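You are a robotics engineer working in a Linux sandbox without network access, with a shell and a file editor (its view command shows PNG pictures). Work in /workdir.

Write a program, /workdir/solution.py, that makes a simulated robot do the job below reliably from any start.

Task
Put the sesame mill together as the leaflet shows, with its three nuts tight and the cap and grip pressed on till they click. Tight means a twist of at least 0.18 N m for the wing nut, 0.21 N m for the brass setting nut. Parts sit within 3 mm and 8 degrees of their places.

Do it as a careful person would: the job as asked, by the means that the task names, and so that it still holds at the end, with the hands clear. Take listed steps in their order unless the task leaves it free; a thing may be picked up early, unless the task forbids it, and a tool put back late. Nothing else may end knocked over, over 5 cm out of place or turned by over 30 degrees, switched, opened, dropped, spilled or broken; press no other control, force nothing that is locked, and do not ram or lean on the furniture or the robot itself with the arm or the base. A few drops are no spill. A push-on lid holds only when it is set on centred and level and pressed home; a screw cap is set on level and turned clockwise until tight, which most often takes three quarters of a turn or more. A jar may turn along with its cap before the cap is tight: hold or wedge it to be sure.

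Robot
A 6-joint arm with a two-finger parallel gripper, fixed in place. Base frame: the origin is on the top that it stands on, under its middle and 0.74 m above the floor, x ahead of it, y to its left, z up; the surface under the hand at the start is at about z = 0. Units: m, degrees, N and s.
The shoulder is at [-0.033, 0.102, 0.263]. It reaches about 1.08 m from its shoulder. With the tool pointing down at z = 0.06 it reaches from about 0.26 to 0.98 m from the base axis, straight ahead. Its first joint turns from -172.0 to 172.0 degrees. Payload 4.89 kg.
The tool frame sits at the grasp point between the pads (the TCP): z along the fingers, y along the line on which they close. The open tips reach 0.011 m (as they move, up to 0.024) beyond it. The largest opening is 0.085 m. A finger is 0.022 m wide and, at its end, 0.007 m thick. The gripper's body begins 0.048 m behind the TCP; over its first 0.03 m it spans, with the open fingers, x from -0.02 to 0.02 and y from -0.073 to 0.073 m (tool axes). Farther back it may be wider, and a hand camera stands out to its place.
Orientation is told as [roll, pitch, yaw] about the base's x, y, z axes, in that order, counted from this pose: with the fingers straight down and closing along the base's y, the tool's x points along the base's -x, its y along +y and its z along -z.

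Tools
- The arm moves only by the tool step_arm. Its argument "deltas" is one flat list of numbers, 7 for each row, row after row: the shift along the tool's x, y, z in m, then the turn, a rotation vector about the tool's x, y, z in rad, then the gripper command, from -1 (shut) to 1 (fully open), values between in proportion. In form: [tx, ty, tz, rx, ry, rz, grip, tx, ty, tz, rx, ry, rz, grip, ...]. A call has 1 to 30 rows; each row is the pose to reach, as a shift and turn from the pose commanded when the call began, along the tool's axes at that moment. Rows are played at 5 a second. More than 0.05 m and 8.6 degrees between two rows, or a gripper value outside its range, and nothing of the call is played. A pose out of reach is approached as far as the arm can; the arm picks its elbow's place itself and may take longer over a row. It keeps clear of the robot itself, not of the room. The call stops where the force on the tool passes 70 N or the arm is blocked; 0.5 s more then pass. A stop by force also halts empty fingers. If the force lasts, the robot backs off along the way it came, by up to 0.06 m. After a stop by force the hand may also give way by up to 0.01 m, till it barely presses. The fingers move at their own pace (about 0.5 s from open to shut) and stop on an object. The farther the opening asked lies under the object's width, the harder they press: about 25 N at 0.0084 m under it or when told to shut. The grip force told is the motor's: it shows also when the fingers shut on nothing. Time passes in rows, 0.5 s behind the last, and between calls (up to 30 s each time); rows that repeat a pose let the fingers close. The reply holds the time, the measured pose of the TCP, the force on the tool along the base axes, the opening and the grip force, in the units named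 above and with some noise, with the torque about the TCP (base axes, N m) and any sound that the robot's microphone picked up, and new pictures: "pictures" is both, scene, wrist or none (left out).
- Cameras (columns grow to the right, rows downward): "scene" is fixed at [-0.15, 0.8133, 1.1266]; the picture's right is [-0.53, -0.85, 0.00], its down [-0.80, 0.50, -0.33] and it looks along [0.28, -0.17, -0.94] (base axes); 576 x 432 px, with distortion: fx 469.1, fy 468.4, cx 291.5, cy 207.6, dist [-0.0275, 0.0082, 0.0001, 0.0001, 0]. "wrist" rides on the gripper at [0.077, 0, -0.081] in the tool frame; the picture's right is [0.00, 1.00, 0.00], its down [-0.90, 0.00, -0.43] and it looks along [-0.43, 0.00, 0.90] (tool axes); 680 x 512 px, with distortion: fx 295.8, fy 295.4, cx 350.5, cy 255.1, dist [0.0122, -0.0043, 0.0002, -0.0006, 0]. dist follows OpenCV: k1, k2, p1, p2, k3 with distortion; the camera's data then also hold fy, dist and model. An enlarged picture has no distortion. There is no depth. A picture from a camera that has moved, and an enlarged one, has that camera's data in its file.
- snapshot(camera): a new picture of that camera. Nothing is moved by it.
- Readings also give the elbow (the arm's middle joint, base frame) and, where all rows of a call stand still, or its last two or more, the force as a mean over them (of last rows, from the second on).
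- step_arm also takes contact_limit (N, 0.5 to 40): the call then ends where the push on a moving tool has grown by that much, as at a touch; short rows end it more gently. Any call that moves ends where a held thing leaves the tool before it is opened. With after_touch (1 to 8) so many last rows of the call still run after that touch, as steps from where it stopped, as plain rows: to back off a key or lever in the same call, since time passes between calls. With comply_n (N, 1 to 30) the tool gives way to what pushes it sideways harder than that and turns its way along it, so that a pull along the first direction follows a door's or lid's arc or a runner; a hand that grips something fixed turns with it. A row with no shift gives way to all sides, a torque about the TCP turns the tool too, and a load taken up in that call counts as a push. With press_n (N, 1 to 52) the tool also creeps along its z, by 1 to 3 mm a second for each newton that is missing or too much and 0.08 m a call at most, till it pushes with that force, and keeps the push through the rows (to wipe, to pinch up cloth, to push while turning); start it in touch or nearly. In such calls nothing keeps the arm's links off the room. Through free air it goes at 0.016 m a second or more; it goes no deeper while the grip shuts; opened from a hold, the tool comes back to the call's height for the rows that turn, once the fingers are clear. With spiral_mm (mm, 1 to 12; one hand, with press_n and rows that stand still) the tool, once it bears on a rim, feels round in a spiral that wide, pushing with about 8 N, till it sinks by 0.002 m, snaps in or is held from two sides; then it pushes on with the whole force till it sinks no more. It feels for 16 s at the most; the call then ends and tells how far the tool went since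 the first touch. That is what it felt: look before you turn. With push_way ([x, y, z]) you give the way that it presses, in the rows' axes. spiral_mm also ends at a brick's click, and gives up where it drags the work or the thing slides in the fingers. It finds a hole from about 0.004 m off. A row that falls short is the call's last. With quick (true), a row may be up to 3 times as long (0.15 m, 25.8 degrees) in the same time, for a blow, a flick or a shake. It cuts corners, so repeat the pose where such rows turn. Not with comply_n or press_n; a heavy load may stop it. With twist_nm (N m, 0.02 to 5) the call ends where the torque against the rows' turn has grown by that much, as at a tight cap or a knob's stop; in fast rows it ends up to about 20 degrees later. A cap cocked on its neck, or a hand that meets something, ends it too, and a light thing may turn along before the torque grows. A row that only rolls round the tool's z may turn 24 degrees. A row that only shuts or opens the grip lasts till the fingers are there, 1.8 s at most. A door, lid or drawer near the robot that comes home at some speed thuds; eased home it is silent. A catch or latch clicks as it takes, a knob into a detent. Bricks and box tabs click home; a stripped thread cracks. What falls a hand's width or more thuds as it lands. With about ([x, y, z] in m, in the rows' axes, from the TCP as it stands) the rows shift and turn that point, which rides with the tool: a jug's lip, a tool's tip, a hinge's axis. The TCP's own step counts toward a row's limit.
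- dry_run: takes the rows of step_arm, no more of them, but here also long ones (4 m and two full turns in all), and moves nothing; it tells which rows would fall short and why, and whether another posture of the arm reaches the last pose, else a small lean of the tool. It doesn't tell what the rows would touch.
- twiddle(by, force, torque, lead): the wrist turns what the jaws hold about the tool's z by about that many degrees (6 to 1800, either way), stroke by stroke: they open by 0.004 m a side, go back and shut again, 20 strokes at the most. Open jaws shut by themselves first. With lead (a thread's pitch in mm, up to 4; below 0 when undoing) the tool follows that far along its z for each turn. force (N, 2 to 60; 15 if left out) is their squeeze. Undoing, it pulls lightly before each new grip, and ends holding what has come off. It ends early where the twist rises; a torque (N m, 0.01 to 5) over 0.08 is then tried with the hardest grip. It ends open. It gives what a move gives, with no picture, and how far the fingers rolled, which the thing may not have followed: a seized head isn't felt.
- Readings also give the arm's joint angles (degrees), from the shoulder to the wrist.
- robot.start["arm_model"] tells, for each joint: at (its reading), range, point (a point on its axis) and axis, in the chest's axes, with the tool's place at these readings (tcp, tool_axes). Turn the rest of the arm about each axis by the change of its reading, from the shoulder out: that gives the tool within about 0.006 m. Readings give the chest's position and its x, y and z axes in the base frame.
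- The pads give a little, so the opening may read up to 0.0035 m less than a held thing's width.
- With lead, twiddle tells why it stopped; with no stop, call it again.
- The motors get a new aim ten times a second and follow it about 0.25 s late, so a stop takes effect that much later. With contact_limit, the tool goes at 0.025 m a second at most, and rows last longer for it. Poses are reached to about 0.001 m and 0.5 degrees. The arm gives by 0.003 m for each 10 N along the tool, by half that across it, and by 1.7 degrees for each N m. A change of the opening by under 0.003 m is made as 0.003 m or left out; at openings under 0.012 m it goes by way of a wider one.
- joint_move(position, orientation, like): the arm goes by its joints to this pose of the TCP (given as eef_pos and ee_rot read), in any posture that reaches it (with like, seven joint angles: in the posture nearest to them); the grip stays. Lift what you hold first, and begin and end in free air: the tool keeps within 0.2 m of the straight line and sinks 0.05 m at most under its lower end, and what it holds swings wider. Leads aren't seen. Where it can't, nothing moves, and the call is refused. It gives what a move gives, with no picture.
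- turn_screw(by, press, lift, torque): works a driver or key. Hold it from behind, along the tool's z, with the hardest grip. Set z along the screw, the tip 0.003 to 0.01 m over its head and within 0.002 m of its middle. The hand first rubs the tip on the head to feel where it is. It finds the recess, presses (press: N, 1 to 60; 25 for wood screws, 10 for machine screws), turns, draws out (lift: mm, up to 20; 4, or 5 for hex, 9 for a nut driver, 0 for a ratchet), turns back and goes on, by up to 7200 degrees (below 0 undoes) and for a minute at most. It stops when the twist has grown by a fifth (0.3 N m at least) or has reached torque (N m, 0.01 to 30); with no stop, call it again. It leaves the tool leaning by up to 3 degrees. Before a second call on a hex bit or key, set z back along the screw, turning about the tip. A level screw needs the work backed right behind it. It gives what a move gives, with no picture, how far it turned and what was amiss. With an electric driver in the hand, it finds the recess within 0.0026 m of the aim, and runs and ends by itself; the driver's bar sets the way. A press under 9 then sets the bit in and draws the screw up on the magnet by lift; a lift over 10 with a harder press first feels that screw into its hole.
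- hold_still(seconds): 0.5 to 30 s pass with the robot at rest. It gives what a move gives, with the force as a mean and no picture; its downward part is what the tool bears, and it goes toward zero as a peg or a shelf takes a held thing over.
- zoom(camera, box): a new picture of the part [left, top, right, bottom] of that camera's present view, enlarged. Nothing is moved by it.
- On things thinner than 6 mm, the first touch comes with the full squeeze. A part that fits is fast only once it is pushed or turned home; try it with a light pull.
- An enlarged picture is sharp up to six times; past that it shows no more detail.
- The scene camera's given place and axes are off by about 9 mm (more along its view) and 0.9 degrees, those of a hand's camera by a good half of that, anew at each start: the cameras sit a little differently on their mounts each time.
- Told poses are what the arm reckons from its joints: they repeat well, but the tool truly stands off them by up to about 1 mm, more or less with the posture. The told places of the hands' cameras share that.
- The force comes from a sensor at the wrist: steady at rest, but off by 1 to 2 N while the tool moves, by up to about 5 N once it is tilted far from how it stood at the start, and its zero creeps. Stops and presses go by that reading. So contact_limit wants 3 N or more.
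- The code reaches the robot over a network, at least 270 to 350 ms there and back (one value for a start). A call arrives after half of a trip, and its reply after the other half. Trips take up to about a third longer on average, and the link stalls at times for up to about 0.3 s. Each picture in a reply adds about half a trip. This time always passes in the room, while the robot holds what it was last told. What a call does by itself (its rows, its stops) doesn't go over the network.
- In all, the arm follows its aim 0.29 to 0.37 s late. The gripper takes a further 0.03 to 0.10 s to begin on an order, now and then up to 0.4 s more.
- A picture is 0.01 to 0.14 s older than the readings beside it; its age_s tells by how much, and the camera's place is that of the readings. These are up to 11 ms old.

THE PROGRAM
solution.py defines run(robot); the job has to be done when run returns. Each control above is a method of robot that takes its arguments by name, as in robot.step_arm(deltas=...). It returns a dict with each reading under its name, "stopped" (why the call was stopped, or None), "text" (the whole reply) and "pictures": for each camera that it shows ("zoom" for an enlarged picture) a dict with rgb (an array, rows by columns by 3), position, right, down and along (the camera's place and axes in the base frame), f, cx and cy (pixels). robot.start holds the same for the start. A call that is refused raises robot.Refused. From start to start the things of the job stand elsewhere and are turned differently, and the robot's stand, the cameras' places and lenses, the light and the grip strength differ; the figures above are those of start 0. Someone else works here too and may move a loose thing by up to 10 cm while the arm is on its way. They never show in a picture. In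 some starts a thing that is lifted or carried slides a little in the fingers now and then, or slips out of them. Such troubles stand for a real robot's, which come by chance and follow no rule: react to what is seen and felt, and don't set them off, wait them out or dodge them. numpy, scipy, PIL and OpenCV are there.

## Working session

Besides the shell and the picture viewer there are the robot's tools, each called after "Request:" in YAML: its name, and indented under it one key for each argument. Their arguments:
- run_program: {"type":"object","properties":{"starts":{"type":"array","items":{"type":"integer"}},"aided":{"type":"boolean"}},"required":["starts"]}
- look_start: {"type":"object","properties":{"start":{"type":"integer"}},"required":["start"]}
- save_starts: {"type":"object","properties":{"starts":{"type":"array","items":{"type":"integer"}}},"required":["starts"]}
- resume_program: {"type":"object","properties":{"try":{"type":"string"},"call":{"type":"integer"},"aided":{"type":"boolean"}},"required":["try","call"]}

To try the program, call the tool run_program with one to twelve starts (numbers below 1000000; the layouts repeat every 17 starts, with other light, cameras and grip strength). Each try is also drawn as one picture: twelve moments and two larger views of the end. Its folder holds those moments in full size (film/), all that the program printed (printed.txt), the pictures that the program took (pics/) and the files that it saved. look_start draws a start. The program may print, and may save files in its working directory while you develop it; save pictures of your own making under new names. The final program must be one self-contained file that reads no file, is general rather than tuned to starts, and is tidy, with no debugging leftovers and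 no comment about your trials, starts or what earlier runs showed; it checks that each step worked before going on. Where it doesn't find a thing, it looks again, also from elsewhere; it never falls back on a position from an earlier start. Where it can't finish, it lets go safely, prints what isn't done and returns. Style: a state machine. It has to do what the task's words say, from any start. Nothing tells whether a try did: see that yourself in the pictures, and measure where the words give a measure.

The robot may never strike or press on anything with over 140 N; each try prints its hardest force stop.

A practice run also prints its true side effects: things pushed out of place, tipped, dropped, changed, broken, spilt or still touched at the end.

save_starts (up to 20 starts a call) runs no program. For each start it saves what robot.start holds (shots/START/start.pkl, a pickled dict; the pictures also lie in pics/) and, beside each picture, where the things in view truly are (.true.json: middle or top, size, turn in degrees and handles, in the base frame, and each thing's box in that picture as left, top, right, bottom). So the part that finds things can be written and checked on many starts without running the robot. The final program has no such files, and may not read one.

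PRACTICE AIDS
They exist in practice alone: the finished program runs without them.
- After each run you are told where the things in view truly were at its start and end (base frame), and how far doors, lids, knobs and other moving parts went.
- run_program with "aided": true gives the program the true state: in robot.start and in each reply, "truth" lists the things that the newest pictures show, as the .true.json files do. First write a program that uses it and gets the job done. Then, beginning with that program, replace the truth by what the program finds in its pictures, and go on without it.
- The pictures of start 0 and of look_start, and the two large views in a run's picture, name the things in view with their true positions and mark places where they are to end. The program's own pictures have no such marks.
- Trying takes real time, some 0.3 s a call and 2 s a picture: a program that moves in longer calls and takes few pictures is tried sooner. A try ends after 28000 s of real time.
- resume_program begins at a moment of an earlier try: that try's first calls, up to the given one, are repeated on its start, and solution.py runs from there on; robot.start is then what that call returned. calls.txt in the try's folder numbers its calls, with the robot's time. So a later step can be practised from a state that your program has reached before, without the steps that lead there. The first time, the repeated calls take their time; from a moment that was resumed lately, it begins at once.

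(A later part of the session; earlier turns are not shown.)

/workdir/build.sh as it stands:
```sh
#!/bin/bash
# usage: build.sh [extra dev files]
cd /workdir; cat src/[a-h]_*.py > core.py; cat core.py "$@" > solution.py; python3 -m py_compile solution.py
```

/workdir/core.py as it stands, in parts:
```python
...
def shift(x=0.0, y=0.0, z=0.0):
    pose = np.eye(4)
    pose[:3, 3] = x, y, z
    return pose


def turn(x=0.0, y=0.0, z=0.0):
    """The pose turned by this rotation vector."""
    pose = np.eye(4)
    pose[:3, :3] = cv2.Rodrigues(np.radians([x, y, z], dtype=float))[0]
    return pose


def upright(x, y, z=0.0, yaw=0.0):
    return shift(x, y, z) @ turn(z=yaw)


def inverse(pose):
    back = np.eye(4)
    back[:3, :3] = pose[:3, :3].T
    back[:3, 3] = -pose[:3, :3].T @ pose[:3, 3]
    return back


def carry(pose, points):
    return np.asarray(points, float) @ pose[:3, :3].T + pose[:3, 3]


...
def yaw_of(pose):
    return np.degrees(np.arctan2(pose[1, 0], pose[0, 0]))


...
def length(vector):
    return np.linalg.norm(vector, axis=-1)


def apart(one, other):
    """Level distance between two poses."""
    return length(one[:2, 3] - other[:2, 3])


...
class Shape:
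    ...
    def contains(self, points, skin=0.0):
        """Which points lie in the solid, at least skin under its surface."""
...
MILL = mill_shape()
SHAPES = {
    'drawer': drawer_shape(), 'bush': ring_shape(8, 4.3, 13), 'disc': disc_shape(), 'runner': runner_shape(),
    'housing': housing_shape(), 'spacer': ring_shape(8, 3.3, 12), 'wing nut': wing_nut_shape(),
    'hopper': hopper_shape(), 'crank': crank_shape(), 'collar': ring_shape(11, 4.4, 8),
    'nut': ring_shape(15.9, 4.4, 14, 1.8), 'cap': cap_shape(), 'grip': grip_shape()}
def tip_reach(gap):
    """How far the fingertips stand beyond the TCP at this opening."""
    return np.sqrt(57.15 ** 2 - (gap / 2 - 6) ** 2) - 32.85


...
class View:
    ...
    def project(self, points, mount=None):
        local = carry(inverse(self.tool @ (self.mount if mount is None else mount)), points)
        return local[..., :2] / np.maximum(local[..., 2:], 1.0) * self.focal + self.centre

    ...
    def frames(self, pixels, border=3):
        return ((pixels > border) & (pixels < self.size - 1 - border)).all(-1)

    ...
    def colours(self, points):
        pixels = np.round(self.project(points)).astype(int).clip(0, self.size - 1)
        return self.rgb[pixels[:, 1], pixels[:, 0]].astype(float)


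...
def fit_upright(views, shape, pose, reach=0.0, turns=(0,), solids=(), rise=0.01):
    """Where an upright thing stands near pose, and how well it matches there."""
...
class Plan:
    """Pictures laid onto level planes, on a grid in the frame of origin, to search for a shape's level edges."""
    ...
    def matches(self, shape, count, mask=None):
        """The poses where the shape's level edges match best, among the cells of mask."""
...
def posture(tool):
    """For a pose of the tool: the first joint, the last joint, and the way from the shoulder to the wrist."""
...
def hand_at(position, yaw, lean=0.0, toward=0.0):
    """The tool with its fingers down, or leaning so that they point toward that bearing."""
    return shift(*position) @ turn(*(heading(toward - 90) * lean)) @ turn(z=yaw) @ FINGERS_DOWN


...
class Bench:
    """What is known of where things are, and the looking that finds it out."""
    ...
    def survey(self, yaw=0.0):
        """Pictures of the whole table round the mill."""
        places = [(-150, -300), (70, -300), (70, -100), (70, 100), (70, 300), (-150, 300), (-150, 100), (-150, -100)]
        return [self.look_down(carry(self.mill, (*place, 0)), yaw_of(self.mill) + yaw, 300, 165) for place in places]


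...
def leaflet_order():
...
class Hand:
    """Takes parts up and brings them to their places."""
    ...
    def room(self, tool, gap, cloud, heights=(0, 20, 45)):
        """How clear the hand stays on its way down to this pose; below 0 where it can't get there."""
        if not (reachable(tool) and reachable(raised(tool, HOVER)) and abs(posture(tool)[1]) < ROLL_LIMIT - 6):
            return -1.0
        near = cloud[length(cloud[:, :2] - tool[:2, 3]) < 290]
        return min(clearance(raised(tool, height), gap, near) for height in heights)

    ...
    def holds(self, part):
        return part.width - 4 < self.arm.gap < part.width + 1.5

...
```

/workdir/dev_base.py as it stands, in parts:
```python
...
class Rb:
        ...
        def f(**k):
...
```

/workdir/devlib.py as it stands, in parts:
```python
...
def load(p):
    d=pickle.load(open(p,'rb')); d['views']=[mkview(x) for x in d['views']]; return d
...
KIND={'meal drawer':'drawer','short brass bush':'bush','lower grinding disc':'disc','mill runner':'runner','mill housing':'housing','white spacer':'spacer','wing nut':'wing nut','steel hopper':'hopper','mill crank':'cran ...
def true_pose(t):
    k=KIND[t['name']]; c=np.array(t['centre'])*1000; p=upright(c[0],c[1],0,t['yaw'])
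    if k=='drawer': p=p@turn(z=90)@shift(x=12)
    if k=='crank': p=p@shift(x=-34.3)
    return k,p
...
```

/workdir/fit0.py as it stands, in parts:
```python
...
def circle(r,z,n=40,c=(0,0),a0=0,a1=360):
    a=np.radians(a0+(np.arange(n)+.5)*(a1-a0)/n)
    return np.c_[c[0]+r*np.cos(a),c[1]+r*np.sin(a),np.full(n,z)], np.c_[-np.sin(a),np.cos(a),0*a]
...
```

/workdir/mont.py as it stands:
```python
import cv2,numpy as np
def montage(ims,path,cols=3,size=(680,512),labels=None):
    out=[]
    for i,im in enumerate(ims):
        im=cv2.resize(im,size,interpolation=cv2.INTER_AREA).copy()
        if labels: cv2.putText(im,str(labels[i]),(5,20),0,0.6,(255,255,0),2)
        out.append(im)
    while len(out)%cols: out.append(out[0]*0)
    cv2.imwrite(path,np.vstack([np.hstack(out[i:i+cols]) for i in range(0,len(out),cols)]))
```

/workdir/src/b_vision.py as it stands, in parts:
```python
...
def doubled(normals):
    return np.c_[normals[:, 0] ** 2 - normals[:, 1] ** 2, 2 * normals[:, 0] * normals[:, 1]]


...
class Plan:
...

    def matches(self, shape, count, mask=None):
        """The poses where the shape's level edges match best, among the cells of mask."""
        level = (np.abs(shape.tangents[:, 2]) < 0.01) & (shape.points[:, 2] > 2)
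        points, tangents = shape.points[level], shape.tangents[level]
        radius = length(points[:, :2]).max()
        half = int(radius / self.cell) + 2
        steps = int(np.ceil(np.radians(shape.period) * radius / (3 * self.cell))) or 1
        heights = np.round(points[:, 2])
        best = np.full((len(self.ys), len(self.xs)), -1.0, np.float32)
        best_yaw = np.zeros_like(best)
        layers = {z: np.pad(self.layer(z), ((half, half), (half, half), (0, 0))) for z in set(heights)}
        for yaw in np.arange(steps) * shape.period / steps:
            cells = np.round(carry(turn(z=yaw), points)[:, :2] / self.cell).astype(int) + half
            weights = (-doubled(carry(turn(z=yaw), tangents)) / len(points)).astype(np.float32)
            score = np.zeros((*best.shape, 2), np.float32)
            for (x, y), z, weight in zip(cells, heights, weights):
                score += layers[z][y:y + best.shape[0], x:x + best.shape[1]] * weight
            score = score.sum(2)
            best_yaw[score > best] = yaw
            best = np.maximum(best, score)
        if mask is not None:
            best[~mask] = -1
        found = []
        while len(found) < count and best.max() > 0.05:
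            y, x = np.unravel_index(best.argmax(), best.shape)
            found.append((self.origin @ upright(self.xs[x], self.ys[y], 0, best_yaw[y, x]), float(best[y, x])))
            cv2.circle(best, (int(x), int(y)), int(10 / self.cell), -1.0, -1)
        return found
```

View /workdir/tmp/a.png

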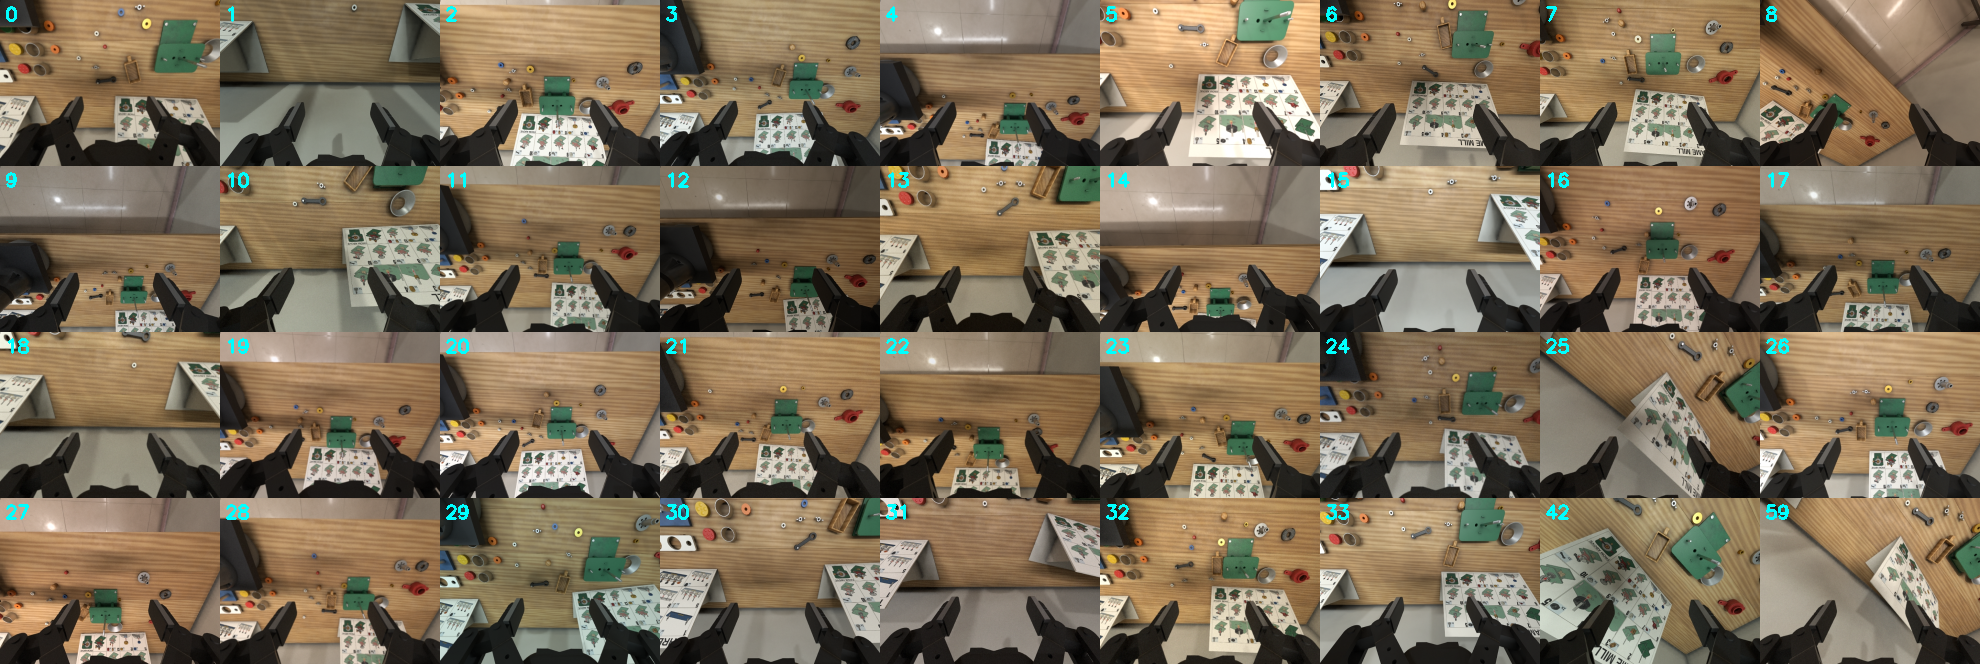

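```bash
cd /workdir; cat > t6.py <<'E'
from devlib import *
import sys,time
def truth_of(d):
    seen=[]
    for t in d['truth']:
        if t['name'] not in KIND: continue
        k,p=true_pose(t)
        if not any(k==a and apart(p,b)<3 for a,b in seen): seen.append((k,p))
    return seen
if __name__=='__main__':
  for s in sys.argv[1:]:
    d=load('runs/%s/survey.pkl'%s); vs=d['views'][d['n']:]; tr=truth_of(d); M=d['mill']
    pl=Plan(vs,M,(-330,260),(-480,460),1.0)
    for k,sh in SHAPES.items():
        t=time.time(); ms=pl.matches(sh,5); t1=time.time()-t; out=[]
        for p,sc in ms:
            near=min(tr,key=lambda x:apart(x[1],p))
            c=carry(p,np.mean(sh.bounds,0)); vv=sorted(vs,key=lambda v:length(v.project(c)-v.size/2))[:3]; vv=[v for v in vv if v.frames(v.project(c),10)]
            q,share=fit_upright(vv,sh,p,0,solids=[(MILL,M)])
            out.append('%s%.2f/%.2f'%('*' if near[0]==k and apart(near[1],q)<2.5 else near[0][:3] if apart(near[1],p)<20 else '',sc,share))
        print(s[4:],k,*out,'%.1fs %.1fs'%(t1,time.time()-t))
E
python3 t6.py 012_start4 012_start5 012_start12
```

```text
Still running in the background as job /tmp/bash_jobs.1000/78c5f704299d (pid 3405).
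```

```bash
cat /tmp/bash_jobs.1000/78c5f704299d/stdout; top -bn1 | head -15
```

```text
top - 22:21:44 up  2:32,  0 users,  load average: 1.00, 0.88, 0.49
Tasks: 83 total, 2 running, 81 sleep, 0 d-sleep, 0 stopped, 0 zombie
%Cpu(s): 50.0 us,  0.0 sy,  0.0 ni, 50.0 id,  0.0 wa,  0.0 hi,  0.0 si,  0.0 st 
MiB Mem :   3984.7 total,   3497.0 free,    553.0 used,    117.4 buff/cache     
MiB Swap:      0.0 total,      0.0 free,      0.0 used.   3431.7 avail Mem 

  PID USER      PR  NI    VIRT    RES    SHR S  %CPU  %MEM     TIME+ COMMAND
 3408 agent     20   0  846092 343540  54500 R  99.3   8.4   9:48.76 python3.13
    1 root      10 -10   65484  13296   9956 S   0.0   0.3   0:20.36 process_a+
    2 root      20   0       0      0      0 S   0.0   0.0   0:00.00 kthreadd
    3 root      20   0       0      0      0 S   0.0   0.0   0:00.00 pool_work+
    4 root       0 -20       0      0      0 I   0.0   0.0   0:00.00 kworker/R+
    5 root       0 -20       0      0      0 I   0.0   0.0   0:00.00 kworker/R+
    6 root       0 -20       0      0      0 I   0.0   0.0   0:00.00 kworker/R+
    7 root       0 -20       0      0      0 I   0.0   0.0   0:00.00 kworker/R+
```

```bash
kill -- -$(cat /tmp/bash_jobs.1000/78c5f704299d/pid); cd /workdir; python3 - <<'E'
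import re
s=open('src/b_vision.py').read()
a=s.index("    def matches(self, shape, count, mask=None):")
s=s[:a]+'''    def matches(self, shape, count, mask=None):
        """The poses where the shape's level edges match best, among the cells of mask, each with its score."""
        level = (np.abs(shape.tangents[:, 2]) < 0.01) & ((shape.points[:, 2] > 2) | (shape.points[:, 2] == 0))
        middle = np.mean(shape.bounds, 0) * (1, 1, 0)
        points, tangents = shape.points[level] - middle, shape.tangents[level]
        radius = length(points[:, :2]).max()
        pool = int(np.clip(radius / self.cell / 14, 1, 8))
        cell, heights = self.cell * pool, np.round(points[:, 2])
        half, steps = int(radius / cell) + 2, int(np.ceil(np.radians(shape.period) * radius / (1.5 * cell))) or 1
        layers = {z: np.pad(cv2.blur(self.layer(z), (pool | 1, pool | 1))[::pool, ::pool] * (pool | 1) ** 0.6,
                            ((half, half), (half, half), (0, 0))).transpose(2, 0, 1).copy() for z in set(heights)}
        xs, ys = self.xs[::pool], self.ys[::pool]
        best, best_yaw = np.full((len(ys), len(xs)), -1.0, np.float32), np.zeros((len(ys), len(xs)))
        for yaw in np.arange(steps) * shape.period / steps:
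            cells = np.round(carry(turn(z=yaw), points)[:, :2] / cell).astype(int) + half
            score = np.zeros_like(best)
            for (x, y), z, weights in zip(cells, heights, -doubled(carry(turn(z=yaw), tangents)) / len(points)):
                for layer, weight in zip(layers[z], weights):
                    cv2.scaleAdd(layer[y:y + len(ys), x:x + len(xs)], weight, score, score)
            best_yaw[score > best] = yaw
            best = np.maximum(best, score)
        if mask is not None:
            best[~mask[::pool, ::pool]] = -1
        found = []
        while len(found) < count and best.max() > 0.03:
            y, x = np.unravel_index(best.argmax(), best.shape)
            found.append((self.origin @ upright(xs[x], ys[y], 0, best_yaw[y, x]) @ shift(*-middle), float(best[y, x])))
            cv2.circle(best, (int(x), int(y)), int(max(10, radius / 3) / cell), -1.0, -1)
        return found
'''
open('src/b_vision.py','w').write(s)
E
./build.sh; sed -i 's/q,share=fit_upright(vv,sh,p,0,solids=\[(MILL,M)\])/q,share=fit_upright(vv,sh,p,3 if sh.bounds[1][0]>20 else 0,(-2,0,2) if sh.period else (0,),solids=[(MILL,M)])/' t6.py; timeout 500 python3 -u t6.py 012_start12
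```

```text
start12 drawer *1.51/0.71 *1.46/0.76 0.77/0.39 0.76/0.36 0.74/0.27 0.6s 1.0s
start12 bush spa0.86/0.69 spa0.84/0.70 *0.79/0.88 cap0.77/0.80 win0.64/0.63 0.2s 0.3s
start12 disc *0.77/0.91 run0.52/0.54 hou0.25/0.30 hou0.23/0.40 dra0.23/0.35 1.3s 1.5s
start12 runner *0.72/0.90 dis0.36/0.60 0.22/0.36 hou0.20/0.37 0.19/0.44 1.1s 1.4s
start12 housing *1.26/0.89 run0.50/0.31 nut0.48/0.21 0.45/0.26 0.44/0.33 0.7s 1.1s
start12 spacer *0.90/0.84 *0.87/0.84 bus0.76/0.79 cap0.76/0.82 0.68/0.59 0.0s 0.1s
start12 wing nut *0.71/0.85 *0.67/0.84 spa0.62/0.44 spa0.59/0.35 cap0.55/0.50 0.9s 1.0s
start12 hopper *1.20/0.92 hou0.51/0.31 hou0.46/0.38 0.42/0.30 0.38/0.28 0.2s 0.4s
start12 crank *1.14/0.87 col0.64/0.33 cap0.63/0.34 *0.61/0.54 cap0.58/0.30 0.5s 0.7s
start12 collar *0.90/0.98 bus0.65/0.52 0.56/0.71 spa0.56/0.64 0.56/0.52 0.0s 0.1s
start12 nut *0.88/0.83 0.52/0.73 cra0.52/0.58 0.48/0.50 0.42/0.38 0.2s 0.3s
start12 cap *0.80/0.95 bus0.68/0.51 spa0.64/0.76 spa0.62/0.67 col0.62/0.47 0.4s 0.5s
start12 grip *0.55/0.87 0.46/0.49 col0.45/0.45 nut0.42/0.28 cra0.41/0.57 0.4s 0.6s
```

```bash
cd /workdir; cat > t7.py <<'E'
from t6 import *
def body(sh):
    lo,hi=sh.bounds; g=np.random.default_rng(0).uniform(lo,hi,(6000,3)); g=g[sh.contains(g,1.0)]
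    return g[np.argsort(-g[:,2])][:max(len(g)//3,min(len(g),60))]
res={}
for s in sys.argv[1:]:
    d=load('runs/%s/survey.pkl'%s); vs=d['views'][d['n']:]; tr=truth_of(d); M=d['mill']
    g=np.stack(np.meshgrid(np.arange(-280,90,10),np.arange(-400,400,10),[0]),-1).reshape(-1,3); g=carry(M,g)
    cs=np.vstack([v.colours(g[v.frames(v.project(g))]) for v in vs]); L=np.log(cs+8)
    ref=np.median(np.c_[L[:,0]-L[:,1],L[:,2]-L[:,1],L[:,1]],0); print(s,ref)
    extra=[('thumb',upright(*np.multiply(t['centre'][:2],1000))) for t in d['truth'] if t['name']=='thumb nut']
    for k,p in tr+extra:
        sh=SHAPES.get(k,SHAPES['nut']); b=carry(p,body(sh)); 
        cs=np.vstack([v.colours(b[v.frames(v.project(b))]) for v in vs]); L=np.log(cs+8)
        if len(L): res.setdefault(k,[]).append(np.median(np.c_[L[:,0]-L[:,1],L[:,2]-L[:,1],L[:,1]],0)-ref)
for k,v in res.items(): print(k,*v)
E
python3 t7.py 012_start4 012_start5 012_start12
```

```text
012_start4 [ 0.18 -0.27  4.85]
012_start5 [ 0.23 -0.32  5.04]
012_start12 [ 0.23 -0.35  4.56]
drawer [ 0.06 -0.12 -0.04] [ 0.06 -0.13 -0.01] [ 0.07 -0.14  0.01]
bush [-0.03 -0.33  0.23] [-0.09 -0.36  0.38] [ 0.05 -0.55 -0.42]
disc [-0.19  0.28 -0.41] [-0.18  0.26 -0.61] [-0.21  0.29 -0.49]
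runner [-0.13  0.23 -0.32] [-0.16  0.27 -0.14] [-0.16  0.24 -0.26]
housing [ 0.71  0.2  -0.96] [ 0.71  0.2  -0.87] [ 0.7   0.2  -0.98]
spacer [-0.18  0.25  0.6 ] [-0.18  0.23  0.41] [-0.18  0.24  0.42] [-0.17  0.23  0.32] [-0.19  0.25  0.43] [-0.19  0.24  0.41]
hopper [-0.16  0.22 -0.27] [-0.15  0.23 -0.24] [-0.17  0.22 -0.23]
crank [-0.18  0.27 -0.79] [-0.19  0.29 -0.58] [-0.21  0.29 -0.65]
collar [-0.55  0.7  -0.28] [-0.48  0.65 -0.08] [-0.48  0.67 -0.03]
wing nut [-0.18  0.27  0.33] [-0.19  0.28  0.4 ] [-0.2   0.3   0.38] [-0.18  0.28  0.35] [-0.2   0.27  0.15] [-0.2  0.3  0.5]
grip [ 0.07 -0.12 -0.09] [ 0.06 -0.13 -0.07] [ 0.07 -0.13 -0.12]
nut [-0.07 -0.37  0.58] [ 0.02 -0.52  0.21] [ 0.01 -0.54  0.38]
cap [ 0.73  0.18 -0.77] [ 0.69  0.18 -0.86] [ 0.77  0.15 -0.8 ]
thumb [ 0.42 -0.48 -0.59] [ 0.38 -0.36 -0.24] [ 0.42 -0.47 -0.55] [ 0.37 -0.37 -0.18] [ 0.42 -0.53 -0.61] [ 0.39 -0.37 -0.22]
```

```bash
cd /workdir; cat > t8.py <<'E'
from t6 import *
from mont import montage
ims=[]
for s in ['012_start12','012_start5']:
    d=load('runs/%s/survey.pkl'%s); vs=d['views']; t=next(t for t in d['truth'] if 'leaflet' in t['name'])
    P=upright(t['centre'][0]*1000,t['centre'][1]*1000,0,t['yaw']+90)
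    for i in (0,d['n']+1,d['n']+4):
        v=vs[i]; im=v.rgb[...,::-1].copy()
        for xt,col in ((40,(255,0,255)),(96,(0,255,255))):
            q=v.project(carry(P,[(xt,-210,265),(-96,-210,0),(-96,210,0),(xt,210,265)]))
            cv2.polylines(im,[q.astype(np.int32)],True,col,1)
        ims.append(im)
montage(ims,'tmp/a.png',3,(600,452),['']*6)
E
python3 t8.py
```

```text
(no output)
```

View /workdir/tmp/a.png

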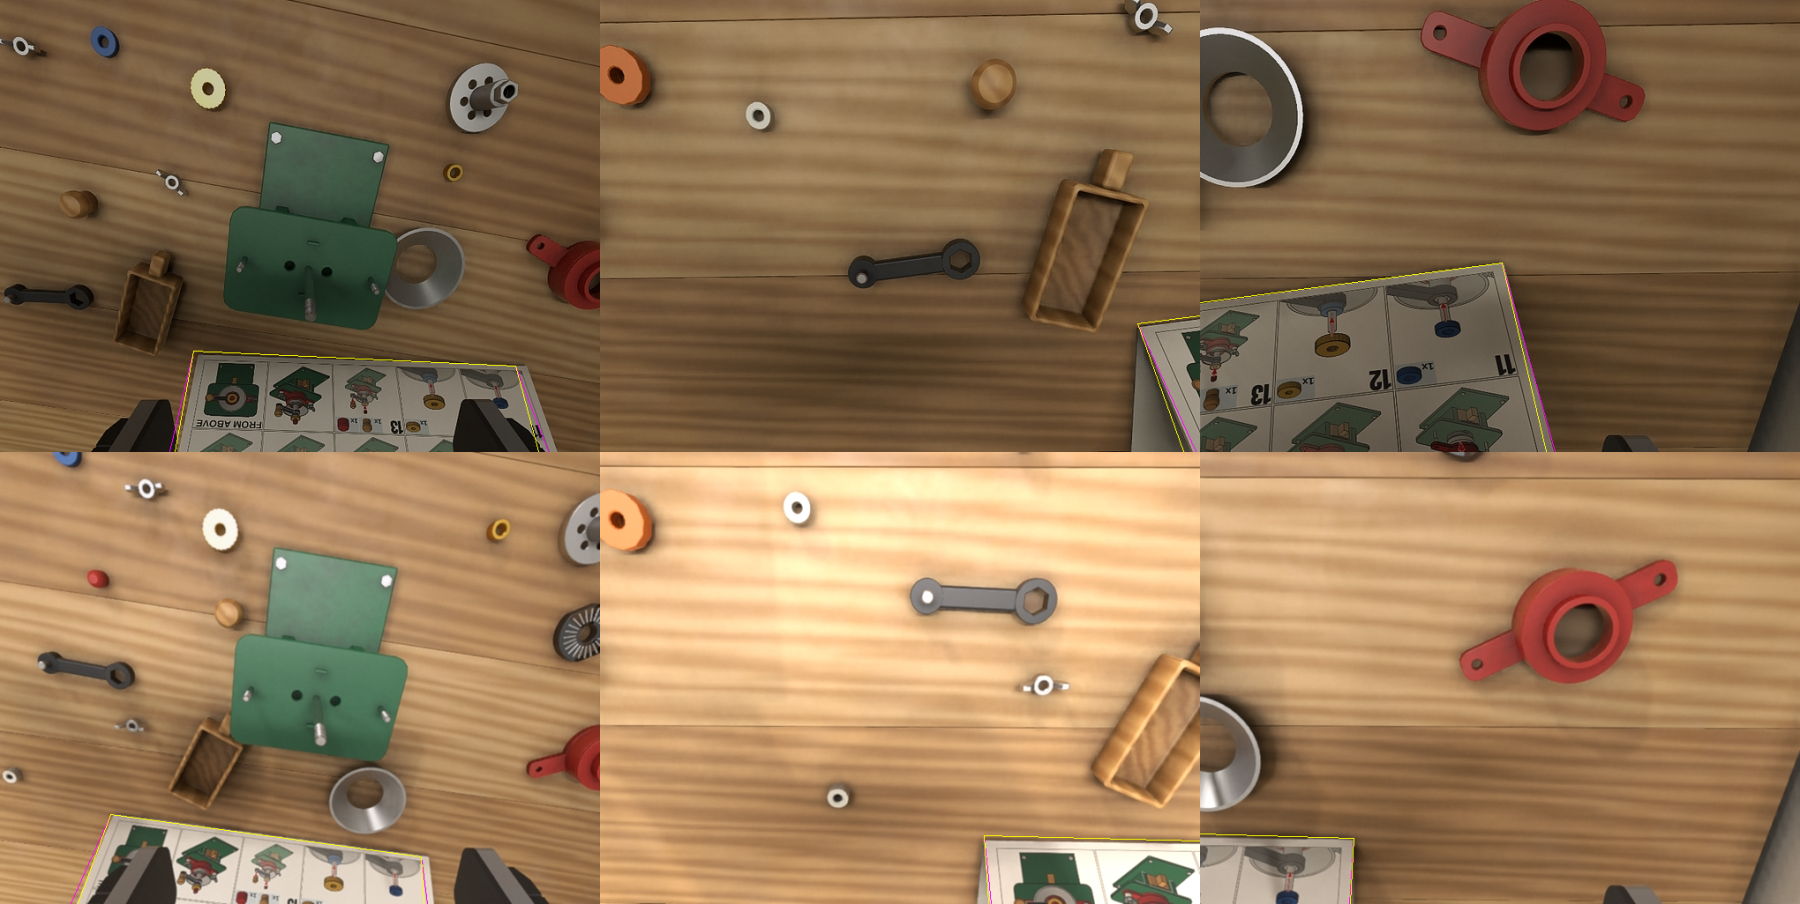

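```bash
cd /workdir; cat > t9.py <<'E'
from devlib import *
allp=pickle.load(open('tmp/layouts.pkl','rb'))
class FA:
    aim=hand_at((250,400,300),0)
    def can_go(s,*a): return True
for s in (2,3,6,13,15,11,8):
    M,ps=allp[s]
    parts=leaflet_order(); b=Bench(FA(),parts); b.mill=M; h=Hand(b.arm,b)
    for k,p in ps:
        if any(q.kind==k and q.pose is not None and apart(q.pose,p)<5 for q in parts): continue
        q=next((x for x in parts if x.kind==k and x.pose is None),None)
        if q is not None: q.pose=p
    part=parts[0]; L=inverse(M)@part.pose; print(s,L[:2,3],round(yaw_of(L)),'nut',(inverse(M)@parts[12].pose)[:2,3])
    cloud=b.cloud(but=part); out=[]
    for cost,tips in part.holds[:8]:
        hold=tips@shift(z=-tip_reach(52)); T=part.pose@hold; S=M@shift(-74-hold[0,3],0,8)@hold
        out.append('%.0f:%.0f(%.0f)/%.0f(%.0f)'%(hold[0,3],h.room(T,66,cloud),posture(T)[1],h.room(S,66,cloud),posture(S)[1]))
    print('  ',*out)
E
python3 t9.py
```

```text
2 [ -20.02 -146.37] 3 nut [-162. -116.]
   0:-0(50)/8(66) 0:-0(-130)/-22(-114) -15:0(52)/8(66) -15:0(-128)/-22(-114) 15:-1(49)/8(66) 15:-1(-131)/-22(-114) 28:-2(48)/8(66) 28:-2(-132)/-22(-114)
3 [ -50.46 -137.31] -16 nut [-150.  -28.]
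   0:-3(73)/8(66) 0:-3(-107)/-22(-114) -15:-3(75)/8(66) -15:-3(-105)/-22(-114) 15:-3(71)/8(66) 15:-3(-109)/-22(-114) 28:-2(70)/8(66) 28:-2(-110)/-22(-114)
6 [ -30.31 -113.3 ] 13 nut [-146.  -90.]
   0:-6(44)/8(66) 0:-6(-136)/-22(-114) -15:-6(45)/8(66) -15:-6(-135)/-22(-114) 15:-6(43)/8(66) 15:-6(-137)/-22(-114) 28:-9(42)/8(66) 28:-9(-138)/-22(-114)
13 [  -3.59 -127.71] -18 nut [-114.  -96.]
   0:-7(71)/8(66) 0:-7(-109)/-22(-114) -15:-9(73)/8(66) -15:-9(-107)/-22(-114) 15:-3(70)/8(66) 15:-3(-110)/-22(-114) 28:-3(68)/8(66) 28:-3(-112)/-22(-114)
15 [   3. -109.] 0 nut [-109.  -91.]
   0:-13(54)/8(66) 0:-13(-126)/-22(-114) -15:-10(55)/8(66) -15:-10(-125)/-22(-114) 15:-6(53)/8(66) 15:-6(-127)/-22(-114) 28:-6(51)/8(66) 28:-6(-129)/-22(-114)
11 [  21.97 -147.84] -4 nut [-75. -76.]
   0:1(53)/8(66) 0:1(-127)/-22(-114) -15:0(55)/8(66) -15:0(-125)/-22(-114) 15:2(52)/8(66) 15:2(-128)/-22(-114) 28:3(51)/8(66) 28:3(-129)/-22(-114)
8 [  81.4 -115.3] 14 nut [-75.87 -83.01]
   0:-3(27)/8(62) 0:-3(-153)/-22(-118) -15:-5(28)/8(62) -15:-5(-152)/-22(-118) 15:5(26)/8(62) 15:5(-154)/-22(-118) 28:17(26)/8(62) 28:17(-154)/-22(-118)
```

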